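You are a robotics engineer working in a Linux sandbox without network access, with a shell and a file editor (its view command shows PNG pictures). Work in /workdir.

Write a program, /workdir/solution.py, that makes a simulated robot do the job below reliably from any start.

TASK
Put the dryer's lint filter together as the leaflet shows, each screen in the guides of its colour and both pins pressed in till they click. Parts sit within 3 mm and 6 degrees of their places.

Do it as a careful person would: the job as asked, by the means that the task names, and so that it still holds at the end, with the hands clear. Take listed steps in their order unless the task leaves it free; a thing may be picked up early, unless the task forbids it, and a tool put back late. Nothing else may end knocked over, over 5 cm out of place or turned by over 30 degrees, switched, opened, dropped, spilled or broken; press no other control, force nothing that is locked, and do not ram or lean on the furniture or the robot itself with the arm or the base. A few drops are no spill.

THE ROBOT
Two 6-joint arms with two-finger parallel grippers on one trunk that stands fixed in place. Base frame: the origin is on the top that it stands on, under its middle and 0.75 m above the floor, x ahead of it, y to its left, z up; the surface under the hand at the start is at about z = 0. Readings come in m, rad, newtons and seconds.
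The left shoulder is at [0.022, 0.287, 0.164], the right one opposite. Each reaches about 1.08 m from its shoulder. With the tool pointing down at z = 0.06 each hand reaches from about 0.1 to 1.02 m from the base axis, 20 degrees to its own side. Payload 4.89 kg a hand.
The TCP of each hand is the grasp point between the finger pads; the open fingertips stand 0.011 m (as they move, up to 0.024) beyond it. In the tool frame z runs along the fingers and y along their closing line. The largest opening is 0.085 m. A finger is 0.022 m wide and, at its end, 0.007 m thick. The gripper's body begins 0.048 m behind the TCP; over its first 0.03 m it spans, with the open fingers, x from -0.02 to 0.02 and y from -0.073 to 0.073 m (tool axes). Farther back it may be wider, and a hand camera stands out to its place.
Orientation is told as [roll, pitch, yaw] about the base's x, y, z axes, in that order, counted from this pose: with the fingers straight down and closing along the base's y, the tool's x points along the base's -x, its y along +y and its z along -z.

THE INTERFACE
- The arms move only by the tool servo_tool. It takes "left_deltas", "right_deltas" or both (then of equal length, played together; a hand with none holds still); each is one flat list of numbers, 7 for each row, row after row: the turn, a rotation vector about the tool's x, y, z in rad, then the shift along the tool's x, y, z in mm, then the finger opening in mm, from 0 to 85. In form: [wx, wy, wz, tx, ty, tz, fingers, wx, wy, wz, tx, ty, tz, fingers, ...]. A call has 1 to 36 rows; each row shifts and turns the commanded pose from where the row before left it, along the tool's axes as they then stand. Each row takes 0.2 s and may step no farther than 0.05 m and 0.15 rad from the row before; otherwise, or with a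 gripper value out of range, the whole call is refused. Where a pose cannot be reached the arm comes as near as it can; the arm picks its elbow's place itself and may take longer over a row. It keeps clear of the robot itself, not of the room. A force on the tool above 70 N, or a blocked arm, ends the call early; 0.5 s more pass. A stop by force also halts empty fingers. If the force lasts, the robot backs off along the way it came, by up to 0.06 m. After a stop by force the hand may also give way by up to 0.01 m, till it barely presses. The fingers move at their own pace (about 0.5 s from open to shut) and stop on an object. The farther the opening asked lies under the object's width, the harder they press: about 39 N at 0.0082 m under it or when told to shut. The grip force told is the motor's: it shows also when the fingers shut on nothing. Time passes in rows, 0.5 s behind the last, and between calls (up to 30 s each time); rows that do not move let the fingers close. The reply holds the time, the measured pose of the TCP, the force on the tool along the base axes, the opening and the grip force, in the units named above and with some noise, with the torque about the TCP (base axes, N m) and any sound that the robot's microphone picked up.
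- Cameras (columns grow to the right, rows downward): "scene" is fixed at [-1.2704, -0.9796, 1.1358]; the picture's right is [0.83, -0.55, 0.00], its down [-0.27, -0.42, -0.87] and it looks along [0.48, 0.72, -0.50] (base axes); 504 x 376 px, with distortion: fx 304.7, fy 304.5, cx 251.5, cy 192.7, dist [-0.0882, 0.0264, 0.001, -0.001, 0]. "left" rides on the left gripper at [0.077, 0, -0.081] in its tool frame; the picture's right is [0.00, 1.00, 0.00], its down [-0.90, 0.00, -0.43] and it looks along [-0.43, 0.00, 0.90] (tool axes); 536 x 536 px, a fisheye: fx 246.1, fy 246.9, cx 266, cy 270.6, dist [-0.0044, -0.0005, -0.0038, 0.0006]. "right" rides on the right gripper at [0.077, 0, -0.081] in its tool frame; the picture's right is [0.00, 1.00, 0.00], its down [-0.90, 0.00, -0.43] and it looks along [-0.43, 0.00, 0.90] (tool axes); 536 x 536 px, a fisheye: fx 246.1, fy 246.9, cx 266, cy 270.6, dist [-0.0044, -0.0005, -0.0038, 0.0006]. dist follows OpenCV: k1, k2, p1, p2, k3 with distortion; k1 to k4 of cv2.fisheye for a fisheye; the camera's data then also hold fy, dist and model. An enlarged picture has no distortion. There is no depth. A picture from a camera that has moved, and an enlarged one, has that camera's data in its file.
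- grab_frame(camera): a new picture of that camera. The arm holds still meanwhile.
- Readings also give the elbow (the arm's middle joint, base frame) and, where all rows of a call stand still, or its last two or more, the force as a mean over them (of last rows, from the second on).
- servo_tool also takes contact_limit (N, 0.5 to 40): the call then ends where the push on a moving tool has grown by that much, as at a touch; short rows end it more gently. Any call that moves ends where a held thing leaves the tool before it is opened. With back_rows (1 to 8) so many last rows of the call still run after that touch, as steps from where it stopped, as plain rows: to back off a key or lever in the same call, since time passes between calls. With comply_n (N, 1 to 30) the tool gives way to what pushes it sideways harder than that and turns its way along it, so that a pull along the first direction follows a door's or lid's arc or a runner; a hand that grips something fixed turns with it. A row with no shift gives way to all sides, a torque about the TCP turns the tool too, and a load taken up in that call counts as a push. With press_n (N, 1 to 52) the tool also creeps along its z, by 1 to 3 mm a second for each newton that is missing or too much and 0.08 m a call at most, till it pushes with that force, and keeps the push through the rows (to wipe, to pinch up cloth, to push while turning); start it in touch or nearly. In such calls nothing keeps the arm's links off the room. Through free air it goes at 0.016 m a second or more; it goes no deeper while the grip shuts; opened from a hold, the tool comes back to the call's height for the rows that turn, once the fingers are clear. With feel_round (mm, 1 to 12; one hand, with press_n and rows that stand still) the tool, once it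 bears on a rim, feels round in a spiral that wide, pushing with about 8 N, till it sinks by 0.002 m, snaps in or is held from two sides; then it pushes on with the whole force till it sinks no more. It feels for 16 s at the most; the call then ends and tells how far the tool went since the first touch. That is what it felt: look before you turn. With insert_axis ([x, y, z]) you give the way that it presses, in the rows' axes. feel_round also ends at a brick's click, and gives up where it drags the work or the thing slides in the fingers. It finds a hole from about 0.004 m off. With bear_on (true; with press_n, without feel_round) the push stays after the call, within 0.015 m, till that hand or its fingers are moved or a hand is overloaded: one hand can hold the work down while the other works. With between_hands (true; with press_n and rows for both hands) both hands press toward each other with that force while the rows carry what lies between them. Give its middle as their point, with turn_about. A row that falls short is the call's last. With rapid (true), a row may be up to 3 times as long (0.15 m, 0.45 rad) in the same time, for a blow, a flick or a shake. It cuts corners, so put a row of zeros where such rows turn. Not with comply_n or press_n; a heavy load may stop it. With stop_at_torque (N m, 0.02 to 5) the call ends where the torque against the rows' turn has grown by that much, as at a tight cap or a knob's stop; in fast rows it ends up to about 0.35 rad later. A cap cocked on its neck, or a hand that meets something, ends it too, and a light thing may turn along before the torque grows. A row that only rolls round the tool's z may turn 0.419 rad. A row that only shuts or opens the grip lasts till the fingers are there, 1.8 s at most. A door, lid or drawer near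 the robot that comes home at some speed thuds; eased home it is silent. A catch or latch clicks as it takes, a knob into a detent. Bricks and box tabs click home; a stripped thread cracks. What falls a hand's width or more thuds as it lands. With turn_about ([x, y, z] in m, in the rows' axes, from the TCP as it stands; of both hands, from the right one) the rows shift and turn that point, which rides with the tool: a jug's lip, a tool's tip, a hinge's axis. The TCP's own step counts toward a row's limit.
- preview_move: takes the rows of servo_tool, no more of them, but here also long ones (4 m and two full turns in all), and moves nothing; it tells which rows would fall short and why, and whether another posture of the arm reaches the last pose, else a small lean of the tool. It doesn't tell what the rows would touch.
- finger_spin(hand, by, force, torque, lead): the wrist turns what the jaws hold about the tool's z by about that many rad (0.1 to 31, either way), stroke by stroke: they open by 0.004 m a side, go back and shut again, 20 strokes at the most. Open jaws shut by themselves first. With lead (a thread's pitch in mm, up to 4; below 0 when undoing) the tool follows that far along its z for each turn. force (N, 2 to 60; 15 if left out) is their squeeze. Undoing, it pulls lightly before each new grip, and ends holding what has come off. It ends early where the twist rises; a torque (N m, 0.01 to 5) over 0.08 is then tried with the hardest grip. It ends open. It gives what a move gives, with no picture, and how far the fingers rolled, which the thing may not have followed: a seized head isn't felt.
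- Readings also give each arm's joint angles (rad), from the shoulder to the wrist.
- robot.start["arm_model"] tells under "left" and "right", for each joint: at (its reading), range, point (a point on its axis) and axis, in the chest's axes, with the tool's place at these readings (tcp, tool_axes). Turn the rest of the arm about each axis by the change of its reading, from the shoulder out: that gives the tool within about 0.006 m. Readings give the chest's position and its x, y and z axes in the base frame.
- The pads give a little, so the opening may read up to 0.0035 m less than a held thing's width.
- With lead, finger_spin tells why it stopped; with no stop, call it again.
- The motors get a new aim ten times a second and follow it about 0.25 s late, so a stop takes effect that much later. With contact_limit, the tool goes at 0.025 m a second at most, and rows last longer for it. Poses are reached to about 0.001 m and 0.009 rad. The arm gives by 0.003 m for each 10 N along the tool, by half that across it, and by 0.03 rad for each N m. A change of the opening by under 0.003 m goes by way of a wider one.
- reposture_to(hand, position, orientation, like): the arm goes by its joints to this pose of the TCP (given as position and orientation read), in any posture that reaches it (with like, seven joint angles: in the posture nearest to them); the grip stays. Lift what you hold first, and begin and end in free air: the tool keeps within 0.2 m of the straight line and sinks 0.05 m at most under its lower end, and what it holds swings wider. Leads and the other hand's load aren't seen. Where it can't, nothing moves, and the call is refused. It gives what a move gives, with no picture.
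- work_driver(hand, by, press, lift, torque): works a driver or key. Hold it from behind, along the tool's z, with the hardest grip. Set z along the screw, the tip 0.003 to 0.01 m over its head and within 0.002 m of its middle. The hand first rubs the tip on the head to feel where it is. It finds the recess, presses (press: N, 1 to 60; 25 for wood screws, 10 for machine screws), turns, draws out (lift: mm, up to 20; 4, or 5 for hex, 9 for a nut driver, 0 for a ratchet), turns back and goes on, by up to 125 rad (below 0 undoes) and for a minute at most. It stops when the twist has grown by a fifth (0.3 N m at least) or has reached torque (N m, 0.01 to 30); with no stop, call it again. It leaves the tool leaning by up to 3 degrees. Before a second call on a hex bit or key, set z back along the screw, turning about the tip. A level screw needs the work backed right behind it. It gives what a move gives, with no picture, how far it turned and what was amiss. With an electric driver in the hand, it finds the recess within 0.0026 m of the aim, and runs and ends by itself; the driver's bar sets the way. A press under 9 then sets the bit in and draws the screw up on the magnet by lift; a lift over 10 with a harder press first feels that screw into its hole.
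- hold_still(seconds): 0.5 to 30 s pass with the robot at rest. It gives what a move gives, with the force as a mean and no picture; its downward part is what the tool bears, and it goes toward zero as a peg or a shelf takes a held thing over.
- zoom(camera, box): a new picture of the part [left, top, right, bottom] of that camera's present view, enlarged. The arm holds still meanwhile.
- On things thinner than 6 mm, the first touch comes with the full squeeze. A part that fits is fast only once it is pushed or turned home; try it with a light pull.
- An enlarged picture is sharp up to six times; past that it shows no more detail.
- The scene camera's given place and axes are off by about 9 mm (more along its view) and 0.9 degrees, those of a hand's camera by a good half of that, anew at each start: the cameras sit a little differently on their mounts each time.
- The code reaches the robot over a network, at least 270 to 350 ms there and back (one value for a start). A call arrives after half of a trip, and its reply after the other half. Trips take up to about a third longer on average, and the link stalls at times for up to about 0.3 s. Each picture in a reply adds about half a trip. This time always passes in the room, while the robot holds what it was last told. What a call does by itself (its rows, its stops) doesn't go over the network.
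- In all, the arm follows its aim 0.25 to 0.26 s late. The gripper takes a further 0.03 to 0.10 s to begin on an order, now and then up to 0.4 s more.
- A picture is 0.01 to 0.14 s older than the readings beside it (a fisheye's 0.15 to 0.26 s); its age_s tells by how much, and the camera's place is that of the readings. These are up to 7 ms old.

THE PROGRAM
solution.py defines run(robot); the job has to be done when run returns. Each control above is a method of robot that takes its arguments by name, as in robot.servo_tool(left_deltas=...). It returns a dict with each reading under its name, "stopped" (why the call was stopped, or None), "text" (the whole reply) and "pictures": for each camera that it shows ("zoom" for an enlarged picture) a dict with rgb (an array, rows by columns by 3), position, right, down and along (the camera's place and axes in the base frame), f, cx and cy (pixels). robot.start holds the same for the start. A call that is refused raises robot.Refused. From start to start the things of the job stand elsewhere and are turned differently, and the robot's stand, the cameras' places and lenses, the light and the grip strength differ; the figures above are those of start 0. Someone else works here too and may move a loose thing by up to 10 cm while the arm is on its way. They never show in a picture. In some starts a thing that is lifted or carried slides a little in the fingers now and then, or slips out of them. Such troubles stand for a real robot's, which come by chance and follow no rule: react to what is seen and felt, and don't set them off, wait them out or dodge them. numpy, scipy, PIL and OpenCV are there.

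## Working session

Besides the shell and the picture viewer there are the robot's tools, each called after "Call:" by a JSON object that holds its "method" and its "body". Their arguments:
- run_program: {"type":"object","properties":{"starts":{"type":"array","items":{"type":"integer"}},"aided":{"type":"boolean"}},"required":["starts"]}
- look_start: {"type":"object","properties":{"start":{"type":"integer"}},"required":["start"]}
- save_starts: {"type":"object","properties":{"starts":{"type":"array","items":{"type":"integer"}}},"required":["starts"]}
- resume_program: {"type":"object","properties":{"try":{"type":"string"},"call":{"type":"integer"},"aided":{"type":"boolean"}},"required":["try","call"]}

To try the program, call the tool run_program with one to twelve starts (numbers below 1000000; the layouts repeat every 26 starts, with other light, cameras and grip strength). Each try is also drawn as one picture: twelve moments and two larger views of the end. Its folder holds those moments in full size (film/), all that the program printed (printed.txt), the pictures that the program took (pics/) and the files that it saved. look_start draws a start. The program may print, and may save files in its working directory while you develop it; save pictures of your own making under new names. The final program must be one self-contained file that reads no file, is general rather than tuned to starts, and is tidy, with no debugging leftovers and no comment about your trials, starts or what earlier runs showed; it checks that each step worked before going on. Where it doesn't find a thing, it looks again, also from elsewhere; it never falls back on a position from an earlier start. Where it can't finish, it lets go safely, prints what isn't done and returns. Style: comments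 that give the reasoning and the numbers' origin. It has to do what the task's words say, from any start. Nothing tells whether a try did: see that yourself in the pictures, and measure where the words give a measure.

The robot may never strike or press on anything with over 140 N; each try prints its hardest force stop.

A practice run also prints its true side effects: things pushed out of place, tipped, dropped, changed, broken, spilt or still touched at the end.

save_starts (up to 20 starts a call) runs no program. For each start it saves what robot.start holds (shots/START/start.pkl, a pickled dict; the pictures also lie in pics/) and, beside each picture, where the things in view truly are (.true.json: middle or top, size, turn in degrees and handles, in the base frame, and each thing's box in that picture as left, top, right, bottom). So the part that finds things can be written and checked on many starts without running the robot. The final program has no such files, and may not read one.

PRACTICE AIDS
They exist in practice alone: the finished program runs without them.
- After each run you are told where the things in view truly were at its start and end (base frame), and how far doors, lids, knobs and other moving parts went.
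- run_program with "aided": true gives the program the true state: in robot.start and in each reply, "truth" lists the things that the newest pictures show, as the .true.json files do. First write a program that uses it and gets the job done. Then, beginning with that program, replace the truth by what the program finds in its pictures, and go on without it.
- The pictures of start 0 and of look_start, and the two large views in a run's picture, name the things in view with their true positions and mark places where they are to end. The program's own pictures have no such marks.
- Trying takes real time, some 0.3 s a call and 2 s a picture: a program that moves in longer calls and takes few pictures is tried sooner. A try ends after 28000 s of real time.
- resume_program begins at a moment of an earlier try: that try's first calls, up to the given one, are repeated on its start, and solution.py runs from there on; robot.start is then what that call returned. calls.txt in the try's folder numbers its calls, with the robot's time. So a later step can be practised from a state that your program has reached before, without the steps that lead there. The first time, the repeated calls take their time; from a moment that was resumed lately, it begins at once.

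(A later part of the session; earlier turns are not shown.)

```bash
cd /workdir; for n in "filter housing" "foam" "locking pin" "orange mesh" "parts board" "fittings board" "filter cover" "leaflet" "cream trolley"; do echo "## $n"; awk -v n="$n" '/^==/{s=$2} index($0,n){sub(/.*(housing|block|pin|screen|board|cover|leaflet|trolley) /,""); sub(/\] \[[^]]*\]/,"]"); printf "%s:%s| ", s, $0} END{print ""}' lay.txt; done; grep -v == lay.txt | sed 's/\[.*//' | sort | uniq -c; grep -E "screen|seal|housing|cover|foam|pin" lay.txt | sed -E 's/\[[^]]*\] (\[[^]]*\]).*/\1/' | sort | uniq -c
```

```text
## filter housing
0:[0.186, 0.017, 0.026] -55.0  [0.0, 0.052] | 1:[0.319, 0.026, 0.026] -112.0  [0.0, 0.052] | 2:[0.227, -0.019, 0.026] 167.0  [0.0, 0.052] | 3:[0.225, -0.029, 0.026] -14.0  [0.0, 0.052] | 4:[0.272, -0.004, 0.026] -7.0  [0.0, 0.052] | 5:[0.22, 0.013, 0.026] 49.0  [0.0, 0.052] | 6:[0.29, 0.018, 0.026] -90.0  [0.0, 0.052] | 7:[0.22, -0.055, 0.026] 161.0  [0.0, 0.052] | 8:[0.183, 0.017, 0.026] 115.0  [0.0, 0.052] | 9:[0.226, -0.045, 0.026] -50.0  [0.0, 0.052] | 10:[0.264, 0.001, 0.026] 38.0  [0.0, 0.052] | 11:[0.282, 0.011, 0.026] -92.0  [0.0, 0.052] | 12:[0.31, -0.029, 0.026] -172.0  [0.0, 0.052] | 13:[0.289, 0.008, 0.026] -95.0  [0.0, 0.052] | 14:[0.279, 0.024, 0.026] 136.0  [0.0, 0.052] | 15:[0.271, 0.005, 0.026] -97.0  [0.0, 0.052] | 16:[0.289, 0.016, 0.026] -85.0  [0.0, 0.052] | 17:[0.289, 0.033, 0.026] -91.0  [0.0, 0.052] | 18:[0.29, 0.018, 0.026] -90.0  [0.0, 0.052] | 19:[0.242, -0.019, 0.026] -166.0  [0.0, 0.052] | 20:[0.312, -0.044, 0.026] -1.0  [0.0, 0.052] | 21:[0.32, 0.026, 0.026] -149.0  [0.0, 0.052] | 22:[0.281, -0.065, 0.026] -10.0  [0.0, 0.052] | 23:[0.21, -0.035, 0.026] 4.0  [0.0, 0.052] | 24:[0.278, -0.376, 0.026] -49.0  [0.0, 0.052] | 25:[0.274, 0.016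, 0.026] -98.0  [0.0, 0.052] | 
## foam
0:[0.142, 0.272, 0.03] 26.0  [0.0, 0.06] | 0:[0.383, 0.085, 0.03] -99.0  [0.0, 0.06] | 1:[0.077, 0.161, 0.03] 37.0  [0.0, 0.06] | 1:[0.182, 0.058, 0.03] -162.0  [0.0, 0.06] | 2:[0.089, 0.278, 0.03] -84.0  [0.0, 0.06] | 2:[0.226, 0.121, 0.03] 40.0  [0.0, 0.06] | 3:[0.155, 0.288, 0.012] 131.0 90 [0.0, 0.024] | 3:[0.502, 0.253, 0.03] 72.0  [0.0, 0.06] | 4:[0.05, 0.15, 0.03] 156.0  [0.0, 0.06] | 4:[0.319, 0.148, 0.03] 82.0  [0.0, 0.06] | 5:[0.025, 0.188, 0.03] -2.0  [0.0, 0.06] | 5:[0.265, 0.321, 0.038] -91.0  [0.008, 0.068] | 6:[0.161, 0.175, 0.016] 34.0 98 [0.0, 0.032] | 6:[0.284, 0.335, 0.038] -20.0  [0.008, 0.068] | 7:[0.169, 0.292, 0.034] 57.0 7 [0.0, 0.069] | 7:[0.202, 0.194, 0.038] 38.0  [0.008, 0.068] | 8:[0.206, 0.226, 0.038] -83.0  [0.008, 0.068] | 8:[0.388, 0.132, 0.03] 111.0  [0.0, 0.06] | 9:[0.05, 0.183, 0.03] -43.0  [0.0, 0.06] | 9:[0.271, 0.245, 0.038] -119.0  [0.008, 0.068] | 10:[0.12, 0.155, 0.03] 82.0  [0.0, 0.06] | 10:[0.149, 0.228, 0.03] 125.0  [0.0, 0.06] | 11:[0.276, 0.243, 0.038] 34.0  [0.008, 0.068] | 11:[0.383, 0.132, 0.03] -16.0  [0.0, 0.06] | 12:[0.088, 0.158, 0.03] -49.0  [0.0, 0.06] | 12:[0.264, 0.298, 0.037] 42.0 12 [-0.001, 0.074] | 13:[0.145, 0.212, 0.03] -162.0  [0.0, 0.06] | 13:[0.452, 0.347, 0.03] -7.0  [0.0, 0.06] | 14:[0.08, 0.184, 0.03] -175.0  [0.0, 0.06] | 14:[0.25, 0.197, 0.038] -90.0  [0.008, 0.068] | 15:[0.232, 0.188, 0.038] 129.0  [0.008, 0.068] | 15:[0.257, 0.373, 0.012] -110.0 90 [0.0, 0.024] | 16:[0.131, 0.074, 0.03] -19.0  [0.0, 0.06] | 16:[0.178, -0.043, 0.03] -160.0  [0.0, 0.06] | 17:[0.145, 0.191, 0.012] 154.0 90 [0.0, 0.024] | 17:[0.468, 0.303, 0.03] 35.0  [0.0, 0.06] | 18:[0.12, 0.135, 0.03] -29.0  [0.0, 0.06] | 18:[0.187, -0.042, 0.03] 165.0  [0.0, 0.06] | 19:[0.131, 0.123, 0.03] 9.0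  [0.0, 0.06] | 19:[0.208, 0.311, 0.038] -88.0  [0.008, 0.068] | 20:[0.25, 0.317, 0.038] -90.0  [0.008, 0.068] | 20:[0.472, 0.287, 0.03] 85.0  [0.0, 0.06] | 21:[0.119, 0.16, 0.03] -58.0  [0.0, 0.06] | 21:[0.169, 0.329, 0.012] 1.0 90 [0.0, 0.024] | 22:[0.158, 0.289, 0.012] 157.0 90 [0.0, 0.024] | 22:[0.259, 0.102, 0.036] 139.0 11 [0.0, 0.073] | 23:[0.131, 0.259, 0.03] -134.0  [0.0, 0.06] | 23:[0.232, 0.152, 0.03] -40.0  [0.0, 0.06] | 24:[0.026, -0.256, 0.03] -166.0  [0.0, 0.06] | 24:[0.09, -0.077, 0.03] -49.0  [0.0, 0.06] | 25:[0.04, 0.247, 0.03] 97.0  [0.0, 0.06] | 25:[0.257, 0.22, 0.038] -98.0  [0.008, 0.068] | 
## locking pin
0:[0.358, 0.152, 0.02] 55.0  [0.0, 0.04] | 0:[0.38, 0.035, 0.02] -115.0  [0.0, 0.04] | 1:[0.181, 0.312, 0.02] -141.0  [0.0, 0.04] | 1:[0.277, 0.189, 0.028] 37.0  [0.008, 0.048] | 2:[0.16, 0.215, 0.02] -16.0  [0.0, 0.04] | 2:[0.351, 0.126, 0.02] 26.0  [0.0, 0.04] | 3:[0.154, 0.119, 0.02] 107.0  [0.0, 0.04] | 3:[0.425, -0.009, 0.02] 26.0  [0.0, 0.04] | 4:[0.21, 0.153, 0.02] -156.0  [0.0, 0.04] | 4:[0.398, 0.121, 0.02] -172.0  [0.0, 0.04] | 5:[0.223, 0.273, 0.03] -39.0 4 [0.009, 0.05] | 5:[0.362, 0.344, 0.02] -159.0  [0.0, 0.04] | 6:[0.205, -0.071, 0.02] 72.0  [0.0, 0.04] | 6:[0.326, 0.17, 0.028] -77.0  [0.008, 0.048] | 7:[0.185, 0.105, 0.02] 154.0  [0.0, 0.04] | 7:[0.446, 0.239, 0.02] -82.0  [0.0, 0.04] | 8:[0.14, 0.283, 0.02] 14.0  [0.0, 0.04] | 8:[0.401, -0.006, 0.02] -95.0  [0.0, 0.04] | 9:[0.167, 0.289, 0.02] -30.0  [0.0, 0.04] | 9:[0.444, 0.208, 0.02] -27.0  [0.0, 0.04] | 10:[0.436, 0.031, 0.02] 102.0  [0.0, 0.04] | 10:[0.467, 0.258, 0.02] 51.0  [0.0, 0.04] | 11:[0.149, 0.285, 0.02] -108.0  [0.0, 0.04] | 11:[0.185, -0.009, 0.02] 164.0  [0.0, 0.04] | 12:[0.14, -0.097, 0.02] 175.0  [0.0, 0.04] | 12:[0.143, -0.017, 0.02] 155.0  [0.0, 0.04] | 13:[0.169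, -0.035, 0.02] 5.0  [0.0, 0.04] | 13:[0.27, 0.291, 0.028] -29.0  [0.008, 0.048] | 14:[0.248, 0.286, 0.028] -10.0  [0.008, 0.048] | 14:[0.407, 0.343, 0.02] 30.0  [0.0, 0.04] | 15:[0.149, 0.26, 0.02] 160.0  [0.0, 0.04] | 15:[0.41, 0.334, 0.02] 10.0  [0.0, 0.04] | 16:[0.378, 0.35, 0.02] 104.0  [0.0, 0.04] | 16:[0.423, 0.101, 0.02] -53.0  [0.0, 0.04] | 17:[0.152, 0.042, 0.02] -48.0  [0.0, 0.04] | 17:[0.298, 0.259, 0.028] 72.0  [0.008, 0.048] | 18:[0.364, 0.161, 0.02] 180.0  [0.0, 0.04] | 18:[0.425, 0.093, 0.02] 83.0  [0.0, 0.04] | 19:[0.084, 0.087, 0.02] 4.0  [0.0, 0.04] | 19:[0.103, 0.211, 0.02] 154.0  [0.0, 0.04] | 20:[0.228, 0.109, 0.02] 136.0  [0.0, 0.04] | 20:[0.384, 0.039, 0.02] -90.0  [0.0, 0.04] | 21:[0.135, 0.233, 0.02] -158.0  [0.0, 0.04] | 21:[0.149, 0.014, 0.02] -9.0  [0.0, 0.04] | 23:[0.168, 0.08, 0.02] -105.0  [0.0, 0.04] | 23:[0.285, 0.238, 0.028] -97.0  [0.008, 0.048] | 24:[0.449, -0.061, 0.02] 67.0  [0.0, 0.04] | 25:[0.134, 0.156, 0.02] -45.0  [0.0, 0.04] | 25:[0.147, 0.06, 0.02] -99.0  [0.0, 0.04] | 
## orange mesh
0:[0.365, 0.198, 0.039] -90.0  [0.008, 0.07] | 1:[0.387, 0.202, 0.039] -90.0  [0.008, 0.07] | 2:[0.365, 0.198, 0.039] -90.0  [0.008, 0.07] | 3:[0.365, 0.148, 0.039] -90.0  [0.008, 0.07] | 4:[0.365, 0.198, 0.039] -90.0  [0.008, 0.07] | 5:[0.378, 0.199, 0.039] -91.0  [0.008, 0.07] | 6:[0.365, 0.198, 0.039] -90.0  [0.008, 0.07] | 7:[0.365, 0.148, 0.039] -90.0  [0.008, 0.07] | 8:[0.361, 0.216, 0.039] -94.0  [0.008, 0.07] | 9:[0.365, 0.148, 0.039] -90.0  [0.008, 0.07] | 10:[0.38, 0.179, 0.039] -88.0  [0.008, 0.07] | 11:[0.373, 0.209, 0.039] -97.0  [0.008, 0.07] | 12:[0.368, 0.155, 0.039] -87.0  [0.008, 0.07] | 13:[0.383, 0.194, 0.039] -87.0  [0.008, 0.07] | 14:[0.365, 0.198, 0.039] -90.0  [0.008, 0.07] | 15:[0.388, 0.186, 0.039] -91.0  [0.008, 0.07]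 | 16:[0.365, 0.198, 0.039] -90.0  [0.008, 0.07] | 17:[0.365, 0.198, 0.039] -90.0  [0.008, 0.07] | 18:[0.365, 0.198, 0.039] -90.0  [0.008, 0.07] | 19:[0.327, 0.197, 0.039] -88.0  [0.008, 0.07] | 20:[0.365, 0.198, 0.039] -90.0  [0.008, 0.07] | 21:[0.37, 0.19, 0.039] -93.0  [0.008, 0.07] | 22:[0.37, 0.142, 0.039] -92.0  [0.008, 0.07] | 23:[0.381, 0.216, 0.039] -94.0  [0.008, 0.07] | 24:[0.365, -0.202, 0.039] -90.0  [0.008, 0.07] | 25:[0.371, 0.205, 0.039] -98.0  [0.008, 0.07] | 
## parts board
0:[0.31, 0.253, 0.017] -90.0  [0.0, 0.034] | 1:[0.332, 0.258, 0.017] -90.0  [0.0, 0.034] | 2:[0.31, 0.253, 0.017] -90.0  [0.0, 0.034] | 4:[0.31, 0.253, 0.017] -90.0  [0.0, 0.034] | 5:[0.324, 0.255, 0.017] -91.0  [0.0, 0.034] | 6:[0.31, 0.253, 0.017] -90.0  [0.0, 0.034] | 7:[0.31, 0.203, 0.017] -90.0  [0.0, 0.034] | 8:[0.309, 0.275, 0.017] -94.0  [0.0, 0.034] | 10:[0.323, 0.232, 0.017] -88.0  [0.0, 0.034] | 11:[0.325, 0.27, 0.017] -97.0  [0.0, 0.034] | 12:[0.31, 0.207, 0.017] -87.0  [0.0, 0.034] | 13:[0.326, 0.247, 0.017] -87.0  [0.0, 0.034] | 14:[0.31, 0.253, 0.017] -90.0  [0.0, 0.034] | 15:[0.334, 0.242, 0.017] -91.0  [0.0, 0.034] | 16:[0.31, 0.253, 0.017] -90.0  [0.0, 0.034] | 17:[0.31, 0.253, 0.017] -90.0  [0.0, 0.034] | 18:[0.31, 0.253, 0.017] -90.0  [0.0, 0.034] | 19:[0.27, 0.25, 0.017] -88.0  [0.0, 0.034] | 20:[0.31, 0.253, 0.017] -90.0  [0.0, 0.034] | 21:[0.318, 0.248, 0.017] -93.0  [0.0, 0.034] | 23:[0.33, 0.275, 0.017] -94.0  [0.0, 0.034] | 25:[0.325, 0.267, 0.017] -98.0  [0.0, 0.034] | 
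## fittings board
0:[0.325, -0.254, 0.01] -90.0  [0.0, 0.02] | 1:[0.314, -0.245, 0.01] -91.0  [0.0, 0.02] | 2:[0.31, -0.264, 0.01] -95.0  [0.0, 0.02] | 4:[0.313, -0.252, 0.01] -89.0  [0.0, 0.02] | 7:[0.325, -0.304, 0.01] -90.0  [0.0, 0.02] | 8:[0.322, -0.27, 0.01] -89.0  [0.0, 0.02] | 10:[0.325, -0.254, 0.01] -90.0  [0.0, 0.02] | 11:[0.325, -0.254, 0.01] -90.0  [0.0, 0.02] | 12:[0.316, -0.323, 0.01] -87.0  [0.0, 0.02] | 13:[0.325, -0.254, 0.01] -90.0  [0.0, 0.02] | 16:[0.311, -0.256, 0.01] -86.0  [0.0, 0.02] | 18:[0.312, -0.247, 0.01] -88.0  [0.0, 0.02] | 19:[0.258, -0.251, 0.01] -90.0  [0.0, 0.02] | 20:[0.325, -0.254, 0.01] -90.0  [0.0, 0.02] | 21:[0.317, -0.268, 0.01] -89.0  [0.0, 0.02] | 23:[0.31, -0.261, 0.01] -86.0  [0.0, 0.02] | 
## filter cover
0:[0.391, -0.254, 0.032] -90.0  [0.008, 0.055] | 1:[0.38, -0.246, 0.032] -91.0  [0.008, 0.055] | 2:[0.376, -0.269, 0.032] -95.0  [0.008, 0.055] | 3:[0.375, -0.288, 0.032] -87.0  [0.008, 0.055] | 4:[0.379, -0.251, 0.032] -89.0  [0.008, 0.055] | 5:[0.381, -0.272, 0.032] -89.0  [0.008, 0.055] | 6:[0.391, -0.254, 0.032] -90.0  [0.008, 0.055] | 7:[0.391, -0.304, 0.032] -90.0  [0.008, 0.055] | 8:[0.388, -0.268, 0.032] -89.0  [0.008, 0.055] | 9:[0.378, -0.324, 0.032] -94.0  [0.008, 0.055] | 10:[0.391, -0.254, 0.032] -90.0  [0.008, 0.055] | 11:[0.391, -0.254, 0.032] -90.0  [0.008, 0.055] | 12:[0.382, -0.32, 0.032] -87.0  [0.008, 0.055] | 13:[0.391, -0.254, 0.032] -90.0  [0.008, 0.055] | 14:[0.38, -0.275, 0.032] -92.0  [0.008, 0.055] | 15:[0.449, -0.314, 0.031] 6.0 4 [0.0, 0.062] | 16:[0.377, -0.252, 0.032] -86.0  [0.008, 0.055] | 17:[0.378, -0.258, 0.032] -92.0  [0.008, 0.055] | 18:[0.378, -0.245, 0.032] -88.0  [0.008, 0.055] | 19:[0.324, -0.25, 0.032] -90.0  [0.008, 0.055] | 20:[0.391, -0.254, 0.032] -90.0  [0.008, 0.055] | 21:[0.383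, -0.267, 0.032] -89.0  [0.008, 0.055] | 22:[0.385, -0.31, 0.032] -88.0  [0.008, 0.055] | 23:[0.375, -0.257, 0.032] -86.0  [0.008, 0.055] | 24:[0.391, -0.654, 0.032] -90.0  [0.008, 0.055] | 25:[0.386, -0.253, 0.032] -89.0  [0.008, 0.055] | 
## leaflet
0:[0.56, 0.018, 0.133] -90.0  [0.0, 0.265] | 1:[0.56, 0.018, 0.133] -90.0  [0.0, 0.265] | 2:[0.561, 0.007, 0.133] -90.0  [0.0, 0.265] | 3:[0.56, -0.032, 0.133] -90.0  [0.0, 0.265] | 4:[0.56, 0.018, 0.133] -90.0  [0.0, 0.265] | 5:[0.563, 0.011, 0.133] -88.0  [0.0, 0.265] | 6:[0.56, 0.018, 0.133] -90.0  [0.0, 0.265] | 7:[0.56, -0.032, 0.133] -90.0  [0.0, 0.265] | 8:[0.56, 0.018, 0.133] -90.0  [0.0, 0.265] | 9:[0.56, -0.032, 0.133] -90.0  [0.0, 0.265] | 10:[0.56, 0.018, 0.133] -90.0  [0.0, 0.265] | 11:[0.56, 0.018, 0.133] -90.0  [0.0, 0.265] | 12:[0.56, -0.032, 0.133] -90.0  [0.0, 0.265] | 13:[0.56, 0.018, 0.133] -90.0  [0.0, 0.265] | 14:[0.56, 0.018, 0.133] -90.0  [0.0, 0.265] | 15:[0.56, 0.018, 0.133] -90.0  [0.0, 0.265] | 16:[0.56, 0.018, 0.133] -90.0  [0.0, 0.265] | 17:[0.561, 0.016, 0.133] -88.0  [0.0, 0.265] | 18:[0.56, 0.018, 0.133] -90.0  [0.0, 0.265] | 19:[0.51, 0.015, 0.133] -89.0  [0.0, 0.265] | 20:[0.56, 0.018, 0.133] -90.0  [0.0, 0.265] | 21:[0.56, 0.018, 0.133] -90.0  [0.0, 0.265] | 22:[0.56, -0.032, 0.133] -90.0  [0.0, 0.265] | 23:[0.56, 0.018, 0.133] -90.0  [0.0, 0.265] | 24:[0.56, -0.382, 0.133] -90.0  [0.0, 0.265] | 25:[0.56, 0.018, 0.133] -90.0  [0.0, 0.265] | 
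## cream trolley
0:[0.488, 0.525, 0.382] -90.0  [0.04, 0.724] | 1:[0.488, 0.525, 0.382] -90.0  [0.04, 0.724] | 2:[0.488, 0.525, 0.382] -90.0  [0.04, 0.724] | 3:[0.488, 0.475, 0.382] -90.0  [0.04, 0.724] | 4:[0.488, 0.525, 0.382] -90.0  [0.04, 0.724] | 5:[0.488, 0.525, 0.382] -90.0  [0.04, 0.724] | 6:[0.488, 0.525, 0.382] -90.0  [0.04, 0.724] | 7:[0.488, 0.475, 0.382] -90.0  [0.04, 0.724] | 8:[0.488, 0.525, 0.382] -90.0  [0.04, 0.724] | 9:[0.488, 0.475, 0.382] -90.0  [0.04, 0.724] | 10:[0.488, 0.525, 0.382] -90.0  [0.04, 0.724] | 11:[0.488, 0.525, 0.382] -90.0  [0.04, 0.724] | 12:[0.488, 0.475, 0.382] -90.0  [0.04, 0.724] | 13:[0.488, 0.525, 0.382] -90.0  [0.04, 0.724] | 14:[0.488, 0.525, 0.382] -90.0  [0.04, 0.724] | 15:[0.488, 0.525, 0.382] -90.0  [0.04, 0.724] | 16:[0.488, 0.525, 0.382] -90.0  [0.04, 0.724] | 17:[0.488, 0.525, 0.382] -90.0  [0.04, 0.724] | 18:[0.488, 0.525, 0.382] -90.0  [0.04, 0.724] | 19:[0.361, 0.646, 0.382] -95.0  [0.04, 0.724] | 20:[0.488, 0.525, 0.382] -90.0  [0.04, 0.724] | 21:[0.488, 0.525, 0.382] -90.0  [0.04, 0.724] | 22:[0.488, 0.475, 0.382] -90.0  [0.04, 0.724] | 23:[0.488, 0.525, 0.382] -90.0  [0.04, 0.724] | 25:[0.488, 0.525, 0.382] -90.0  [0.04, 0.724] | 
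     25    cream trolley 
     26    filter cover 
     52    filter foam block 
     26    filter housing 
     26    green mesh screen 
      1    iron cord 
      1    iron heat dial 
      4    iron plug 
     16    lint filter fittings board 
     26    lint filter leaflet 
     22    lint filter parts board 
      3    lint roller 
     49    locking pin 
     26    orange mesh screen 
      2    pen pot 
     26    purple mesh screen 
     26    seal frame 
      4    small spray bottle 
      4    small spray bottle trigger 
      3    toy panda 
     24    trolley castor 
     21    trolley wheel 
      1    yellow toy chick 
     26    filter cover [0.236, 0.098, 0.047]
     52    filter foam block [0.024, 0.078, 0.06]
     26    filter housing [0.236, 0.108, 0.052]
     26    green mesh screen [0.004, 0.078, 0.062]
     49    locking pin [0.021, 0.021, 0.04]
     26    orange mesh screen [0.004, 0.078, 0.062]
     26    purple mesh screen [0.004, 0.078, 0.062]
     26    seal frame [0.185, 0.105, 0.006]
```

```bash
cd /workdir; mkdir -p v; cat > mont.py <<'E'
import sys,cv2,numpy as np
def mont(files,out,cols=3,size=None,gain=1.0):
    ims=[]
    for f in files:
        im=cv2.imread(f) if isinstance(f,str) else f
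        if size: im=cv2.resize(im,(size,int(size*im.shape[0]/im.shape[1])),interpolation=cv2.INTER_AREA if size<im.shape[1] else cv2.INTER_CUBIC)
        ims.append(np.clip(im*gain,0,255).astype(np.uint8))
    h=max(i.shape[0] for i in ims);w=max(i.shape[1] for i in ims)
    rows=(len(ims)+cols-1)//cols
    M=np.zeros((rows*h,cols*w,3),np.uint8)
    for k,i in enumerate(ims):
        M[k//cols*h:k//cols*h+i.shape[0],k%cols*w:k%cols*w+i.shape[1]]=i
    cv2.imwrite(out,M)
if __name__=='__main__':
    mont(sys.argv[4:],sys.argv[1],int(sys.argv[2]),int(sys.argv[3]))
E
python3 mont.py v/a.png 3 536 shots/{0,1,6,15,21,12}/pics/000_left.png
```

```text
(no output)
```

View /workdir/v/a.png

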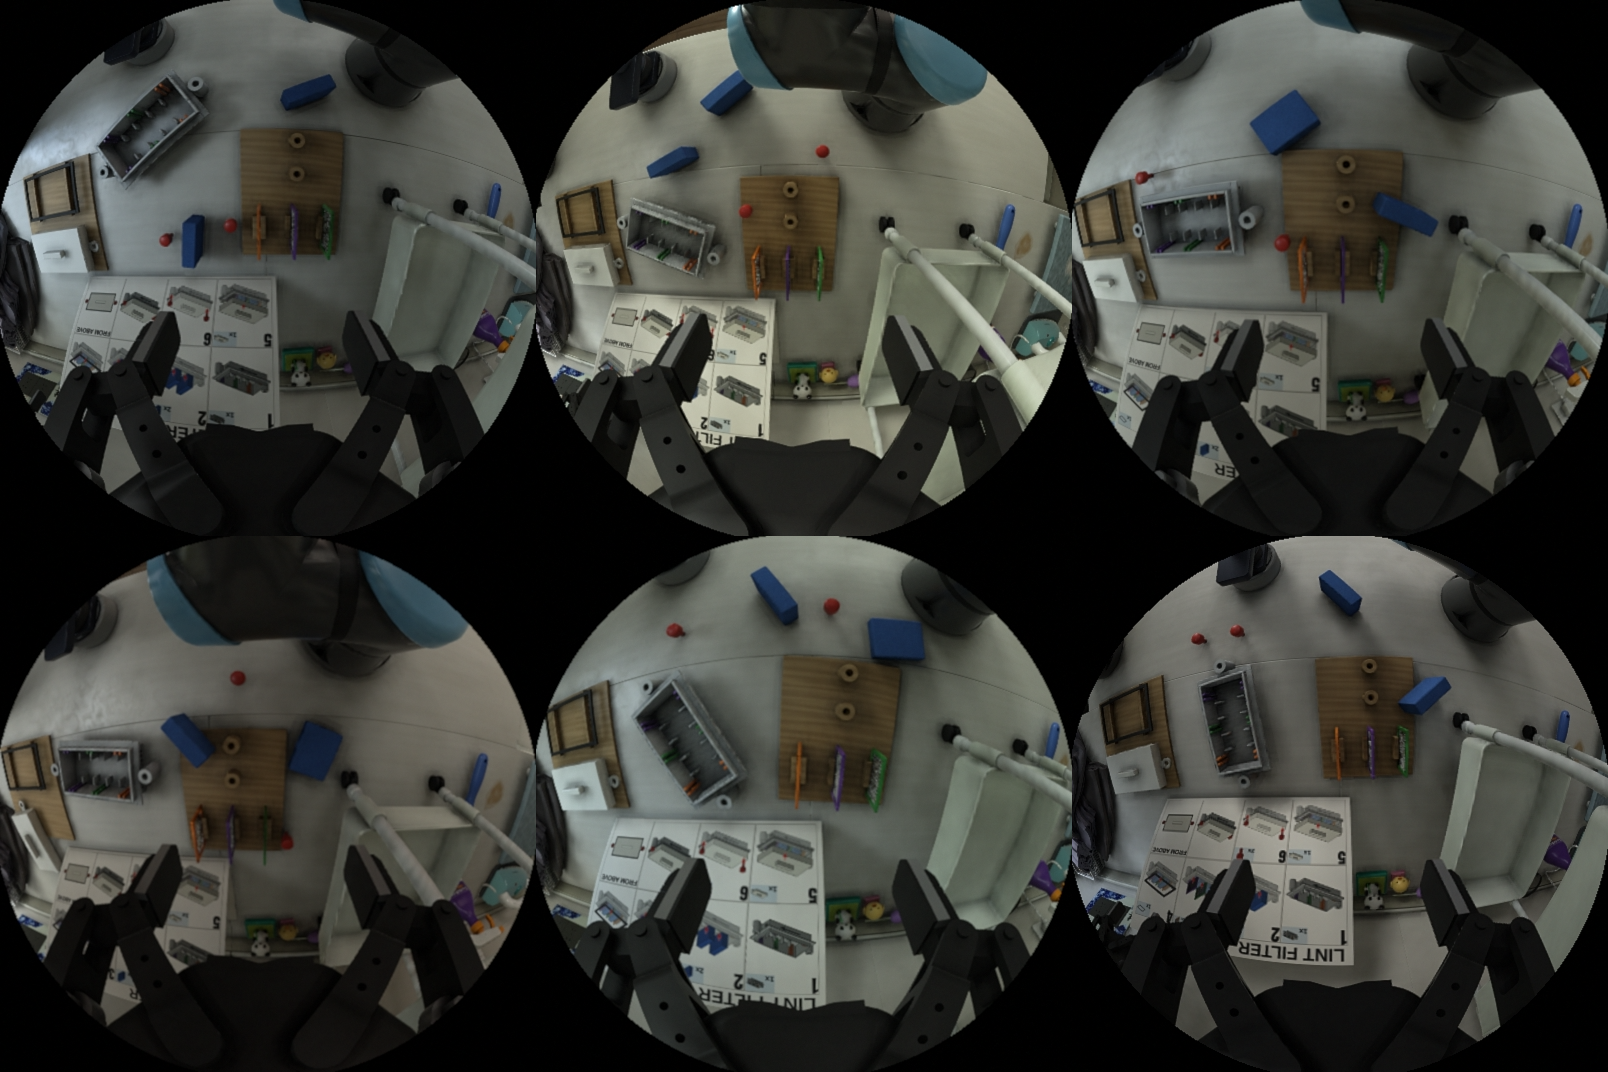

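```bash
cd /workdir; cat > solution.py <<'E'
import numpy as np, pickle
from scipy.spatial.transform import Rotation as Rot
R0=np.diag([-1.,1,-1])
def ori(r,p,y): return Rot.from_euler('xyz',[r,p,y]).as_matrix()@R0
class B:
    def __init__(s,robot): s.r=robot; s.last=robot.start; s.grip={'left':85,'right':85}; s.n=0
    def pose(s,h): return np.array(s.last[h+'_position']),ori(*s.last[h+'_orientation'])
    def move(s,h,p,R,step=0.04,**kw):
        p0,Ra=s.pose(h); p=np.array(p,float)
        w=Rot.from_matrix(Ra.T@R).as_rotvec()
        n=int(max(1,np.ceil(np.linalg.norm(p-p0)/step),np.ceil(np.linalg.norm(w)/0.14)))
        rows=[];Rc=Ra
        for i in range(n):
            rows+=list(w/n)+list(Rc.T@(p-p0)/n*1000)+[s.grip[h]]
            Rc=Rc@Rot.from_rotvec(w/n).as_matrix()
        s.last=s.r.servo_tool(**{h+'_deltas':[float(x) for x in rows]},**kw)
        p1,R1=s.pose(h)
        print('move',h,p,'err',(p1-p).round(4),Rot.from_matrix(R1@R.T).as_rotvec().round(4),s.last['stopped'],list(s.last['pictures']),s.last['time_s'])
        return s.last
    def save(s,r,name):
        pickle.dump(r,open(name+'.pkl','wb'))
def run(robot):
    b=B(robot)
    print([a for a in dir(robot)])
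    r=b.move('right',[0.33,-0.05,0.33],ori(0,-0.3,0))  if False else None
    b.move('left',[0.25,0.25,0.33],ori(0,0,0))
    r=b.move('right',[0.36,0.0,0.30],ori(0,-0.5,0))
    print(r['text'])
    r=robot.grab_frame(camera='right'); print(r['text']); b.save(r,'leaf')
    for i,box in enumerate([[100,100,440,440],[120,130,270,280],[250,130,400,280],[120,230,270,380],[250,230,400,380]]):
        r=robot.zoom(camera='right',box=box); b.save(r,f'leafz{i}')
    print(r['text'],{k:v for k,v in r['pictures']['zoom'].items() if k!='rgb'})
    b.move('right',[0.24,0.017,0.13],ori(0,0,0))
    b.save(robot.grab_frame(camera='right'),'h')
    b.save(robot.zoom(camera='right',box=[116,30,416,330]),'hz')
    b.move('right',[0.36,-0.254,0.16],ori(0,0,0))
    b.save(robot.grab_frame(camera='right'),'c')
    b.save(robot.zoom(camera='right',box=[116,50,416,350]),'cz')
    b.move('right',[0.22,-0.254,0.09],ori(0,-0.3,0))
    b.save(robot.grab_frame(camera='right'),'c2')
    b.save(robot.zoom(camera='right',box=[116,100,416,400]),'c2z')
    b.move('left',[0.32,0.12,0.13],ori(0,0,0.6))
    b.save(robot.grab_frame(camera='left'),'s')
    b.save(robot.zoom(camera='left',box=[116,100,416,400]),'sz')
E
```

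```text
(no output)
```

Call:
{"method": "run_program", "body": {"starts": [0], "aided": true}}

```text
start 0: the program ran to its end; ended at 19 s after 20 calls; force stops 0; side effects: none; picture: runs/003_start0/film.png
truly, at the start (base frame, m): filter housing middle [0.186, 0.017, 0.026], turned -55.0 degrees; orange mesh screen middle [0.365, 0.198, 0.039], turned -90.0 degrees; green mesh screen middle [0.365, 0.308, 0.039], turned -90.0 degrees; purple mesh screen middle [0.365, 0.253, 0.039], turned -90.0 degrees; filter foam block middle [0.383, 0.085, 0.03], turned -99.0 degrees; filter foam block middle [0.142, 0.272, 0.03], turned 26.0 degrees; seal frame middle [0.261, -0.254, 0.023], turned -90.0 degrees; filter cover middle [0.391, -0.254, 0.032], turned -90.0 degrees; locking pin middle [0.38, 0.035, 0.02], turned -115.0 degrees; locking pin middle [0.358, 0.152, 0.02], turned 55.0 degrees; lint filter leaflet middle [0.56, 0.018, 0.133], turned -90.0 degrees; lint filter parts board middle [0.31, 0.253, 0.017], turned -90.0 degrees; cream trolley middle [0.488, 0.525, 0.382], turned -90.0 degrees; trolley castor middle [0.307, 0.433, 0.028], turned to 0.0 degrees (shut 0.0, open 360.0); lint filter fittings board middle [0.325, -0.254, 0.01], turned -90.0 degrees; trolley wheel middle [0.302, 0.433, 0.015], turned to 0.0 degrees (shut 0.0, open 360.0)
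truly, at the end (base frame, m): filter housing middle [0.186, 0.017, 0.026], turned -55.0 degrees; orange mesh screen middle [0.365, 0.198, 0.039], turned -90.0 degrees; green mesh screen middle [0.365, 0.308, 0.039], turned -90.0 degrees; purple mesh screen middle [0.365, 0.253, 0.039], turned -90.0 degrees; filter foam block middle [0.383, 0.085, 0.03], turned -99.0 degrees; filter foam block middle [0.142, 0.272, 0.03], turned 26.0 degrees; seal frame middle [0.261, -0.254, 0.023], turned -90.0 degrees; filter cover middle [0.391, -0.254, 0.032], turned -90.0 degrees; locking pin middle [0.38, 0.035, 0.02], turned -115.0 degrees; locking pin middle [0.358, 0.152, 0.02], turned 55.0 degrees; lint filter fittings board middle [0.325, -0.254, 0.01], turned -90.0 degrees; lint filter parts board middle [0.31, 0.253, 0.017], turned -90.0 degrees; top white drawer unit drawer middle [0.169, -0.17, -0.111], slid to 0.0 (shut 0.0, open 0.475); lint filter leaflet middle [0.56, 0.018, 0.133], turned -90.0 degrees; trolley castor middle [0.307, 0.433, 0.028], turned to 0.0 degrees (shut 0.0, open 360.0); trolley wheel middle [0.302, 0.433, 0.015], turned to 0.0 degrees (shut 0.0, open 360.0)
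truly, parts that move: trolley castor turns from 0 (shut) to 360 (open) degrees: 0 at the start, 0 to 0 on the way, 0 at the end; trolley wheel turns from 0 (shut) to 360 (open) degrees: 0 at the start, 0 to 0 on the way, 0 at the end; top white drawer unit drawer slides from 0 (shut) to 475 (open) mm: 0 at the start, 0 to 0 on the way, 0 at the end; second white drawer unit drawer slides from 0 (shut) to 475 (open) mm: 0 at the start, 0 to 0 on the way, 0 at the end
['Refused', '__class__', '__delattr__', '__dict__', '__dir__', '__doc__', '__eq__', '__firstlineno__', '__format__', '__ge__', '__getattr__', '__getattribute__', '__getstate__', '__gt__', '__hash__', '__init__', '__init_subclass__', '__le__', '__lt__', '__module__', '__ne__', '__new__', '__reduce__', '__reduce_ex__', '__repr__', '__setattr__', '__sizeof__', '__static_attributes__', '__str__', '__subclasshook__', '__weakref__', '_answer', '_n', 'start']
move left [0.25 0.25 0.33] err [-0.0002 -0.0004  0.0001] [-0.004 -0.006 -0.   ] None [] 1.3
move right [0.36 0.   0.3 ] err [-0.0011  0.0003 -0.0001] [ 0.0018 -0.003  -0.001 ] None [] 3.4
time_s: 3.4
left_position: [0.2501, 0.2495, 0.3303]
left_orientation: [0.0, -0.002, 0.0]
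left_wrist_force: [0.5, -0.1, 0.0]
left_moment: [0.02, 0.0, -0.02]
left_opening: 0.0853
left_grip_force: 0.1
left_joint angles: [0.178, -0.679, 0.0, 2.051, 1.372, 1.571, 0.178]
left_elbow: [-0.2009, 0.4608, 0.4969]
right_position: [0.3589, 0.0003, 0.2999]
right_orientation: [0.002, -0.503, -0.002]
right_wrist_force: [-1.1, -0.3, 0.5]
right_moment: [0.02, -0.03, 0.02]
right_opening: 0.0854
right_grip_force: 0.0
right_joint angles: [0.866, -0.077, 0.0, 1.93, 2.197, 1.946, 0.801]
right_elbow: [0.0343, -0.4392, 0.5876]
right joints allow a turn about the tool's z of: [2.269, -3.84]
chest position: [0.0001, -0.0, 0.164]
chest axes: [[1.0, 0.0, 0.0], [0.0, 1.0, 0.0], [0.0, 0.0, 1.0]]
taken
2.99 times; it has an f, cx and cy of its own {'position': array([2.529e-01, 1.000e-04, 3.349e-01]), 'right': array([0.0016, 1.    , 0.0033]), 'down': array([ 0.5859, -0.0036,  0.8104]), 'along': array([ 8.104e-01,  7.000e-04, -5.859e-01]), 'f': 736.2, 'cx': 51.2, 'cy': 138.8, 'age_s': 0.197}
move right [0.24  0.017 0.13 ] err [ 0.     -0.0007 -0.0007] [-0.005 -0.002 -0.003] None [] 8.4
move right [ 0.36  -0.254  0.16 ] err [ 0.0026 -0.0007  0.0002] [0.005 0.009 0.005] None [] 11.8
move right [ 0.22  -0.254  0.09 ] err [0.0215 0.0007 0.0098] [ 0.002   0.038  -0.0024] None [] 14.3
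move left [0.32 0.12 0.13] err [-0.0011  0.0008 -0.0002] [ 0.008   0.0006 -0.003 ] None [] 17.6
```

```bash
cd /workdir; ls -R runs/003_start0; cat runs/003_start0/calls.txt | cut -c1-200; python3 -c "
import cv2,glob
from mont import mont
f=sorted(glob.glob('runs/003_start0/pics/*.png'));print(f)
ims=[cv2.imread(x) for x in f];print([i.shape for i in ims])
mont([i[::-1,::-1] for i in ims[3:9]],'v/a.png',3,536,1.4)
"
```

```text
runs/003_start0:
c.pkl
c2.pkl
c2z.pkl
calls.txt
cz.pkl
film
film.png
h.pkl
hz.pkl
leaf.pkl
leafz0.pkl
leafz1.pkl
leafz2.pkl
leafz3.pkl
leafz4.pkl
pics
printed.txt
s.pkl
solution.py
sz.pkl

runs/003_start0/film:
00_0s.png
01_0s.png
02_5s.png
03_5s.png
04_5s.png
05_12s.png
06_12s.png
07_18s.png
08_18s.png
09_18s.png
10_19s.png
11_19s.png

runs/003_start0/pics:
000_left.json
000_left.png
000_right.json
000_right.png
000_scene.json
000_scene.png
003_right.json
003_right.png
004_zoom.json
004_zoom.png
005_zoom.json
005_zoom.png
006_zoom.json
006_zoom.png
008_zoom.json
008_zoom.png
009_zoom.json
009_zoom.png
011_right.json
011_right.png
012_zoom.json
012_zoom.png
015_right.json
015_right.png
016_zoom.json
016_zoom.png
018_right.json
018_right.png
019_zoom.json
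019_zoom.png
022_left.json
022_left.png
023_zoom.json
023_zoom.png
1 1.3 s servo_tool
2 3.4 s servo_tool
3 3.7 s grab_frame
4 4.2 s zoom
5 4.6 s zoom
6 5.1 s zoom
7 5.7 s zoom
8 6.2 s zoom
9 8.4 s servo_tool
10 8.7 s grab_frame
11 9.2 s zoom
12 11.8 s servo_tool
13 12.1 s grab_frame
14 12.5 s zoom
15 14.3 s servo_tool
16 14.6 s grab_frame
17 15.2 s zoom
18 17.6 s servo_tool
19 17.9 s grab_frame
20 18.4 s zoom
['runs/003_start0/pics/000_left.png', 'runs/003_start0/pics/000_right.png', 'runs/003_start0/pics/000_scene.png', 'runs/003_start0/pics/003_right.png', 'runs/003_start0/pics/004_zoom.png', 'runs/003_start0/pics/005_zoom.png', 'runs/003_start0/pics/006_zoom.png', 'runs/003_start0/pics/008_zoom.png', 'runs/003_start0/pics/009_zoom.png', 'runs/003_start0/pics/011_right.png', 'runs/003_start0/pics/012_zoom.png', 'runs/003_start0/pics/015_right.png', 'runs/003_start0/pics/016_zoom.png', 'runs/003_start0/pics/018_right.png', 'runs/003_start0/pics/019_zoom.png', 'runs/003_start0/pics/022_left.png', 'runs/003_start0/pics/023_zoom.png']
[(536, 536, 3), (536, 536, 3), (376, 504, 3), (536, 536, 3), (536, 536, 3), (536, 536, 3), (536, 536, 3), (536, 536, 3), (536, 536, 3), (536, 536, 3), (536, 536, 3), (536, 536, 3), (536, 536, 3), (536, 536, 3), (536, 536, 3), (536, 536, 3), (536, 536, 3)]
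```

View /workdir/v/a.png

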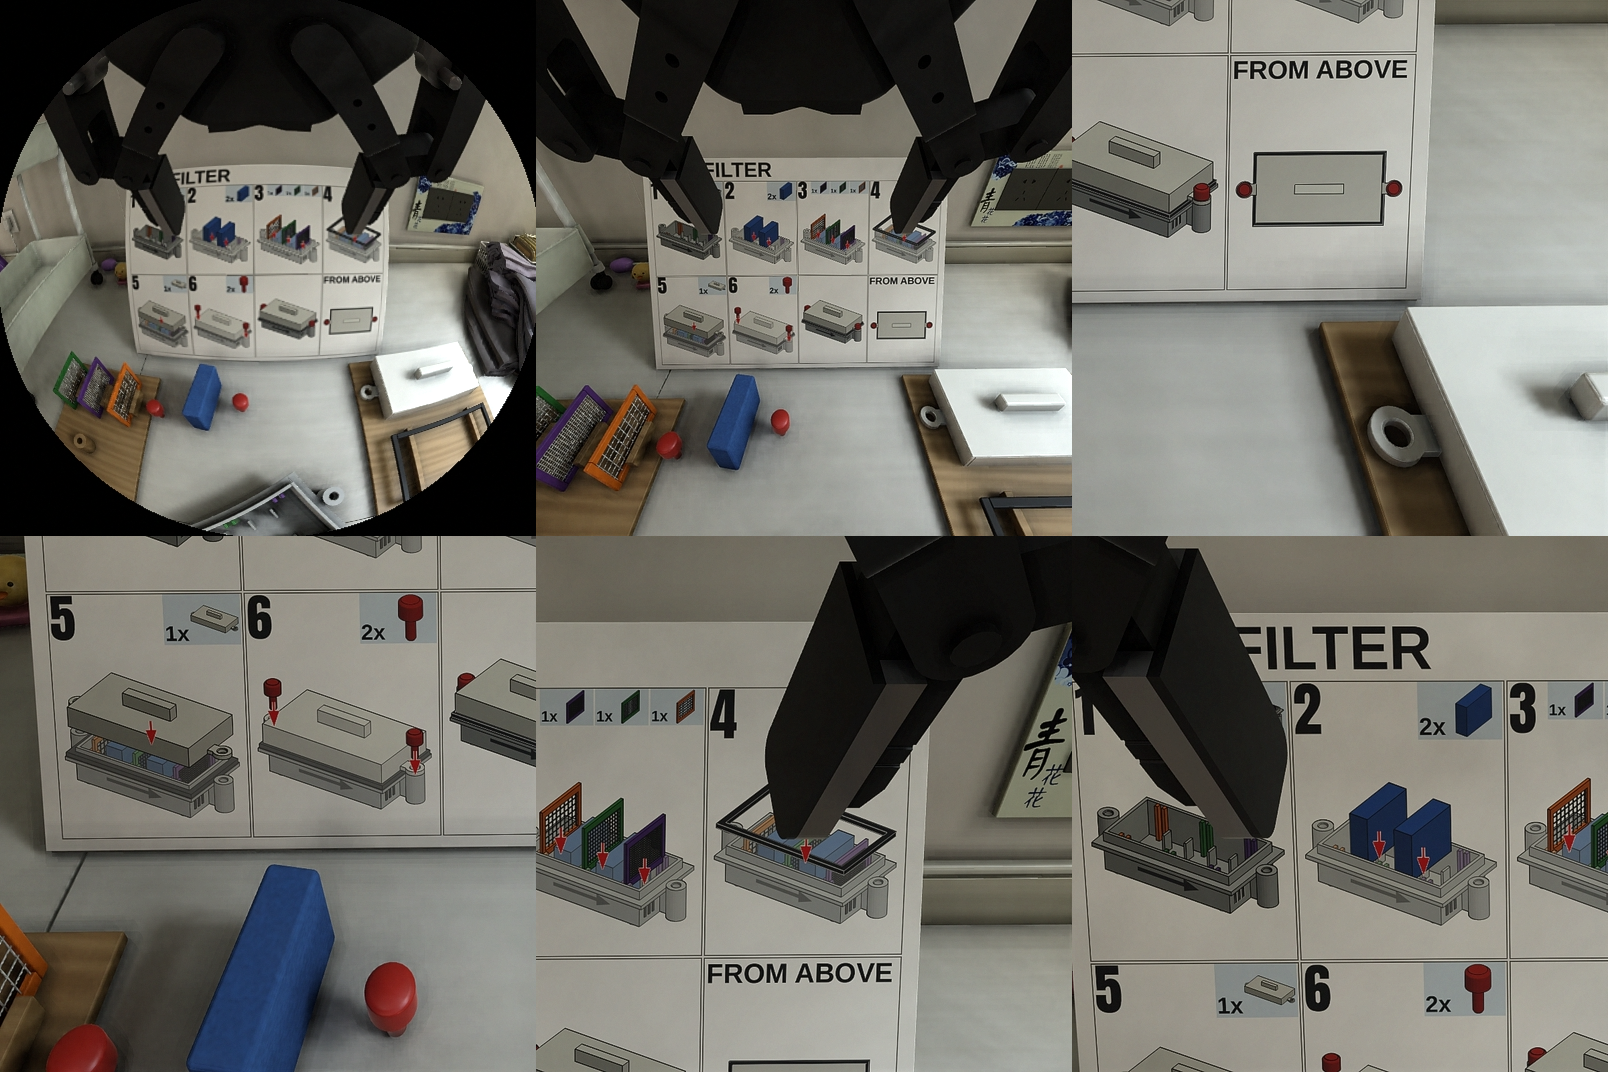

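```bash
cd /workdir; python3 -c "
import cv2,glob
from mont import mont
f=sorted(glob.glob('runs/003_start0/pics/*.png'))
ims=[cv2.imread(x) for x in f]
mont([ims[i][::-1,::-1] for i in (10,12,14,16)],'v/a.png',2,760,1.4)
"
```

```text
(no output)
```

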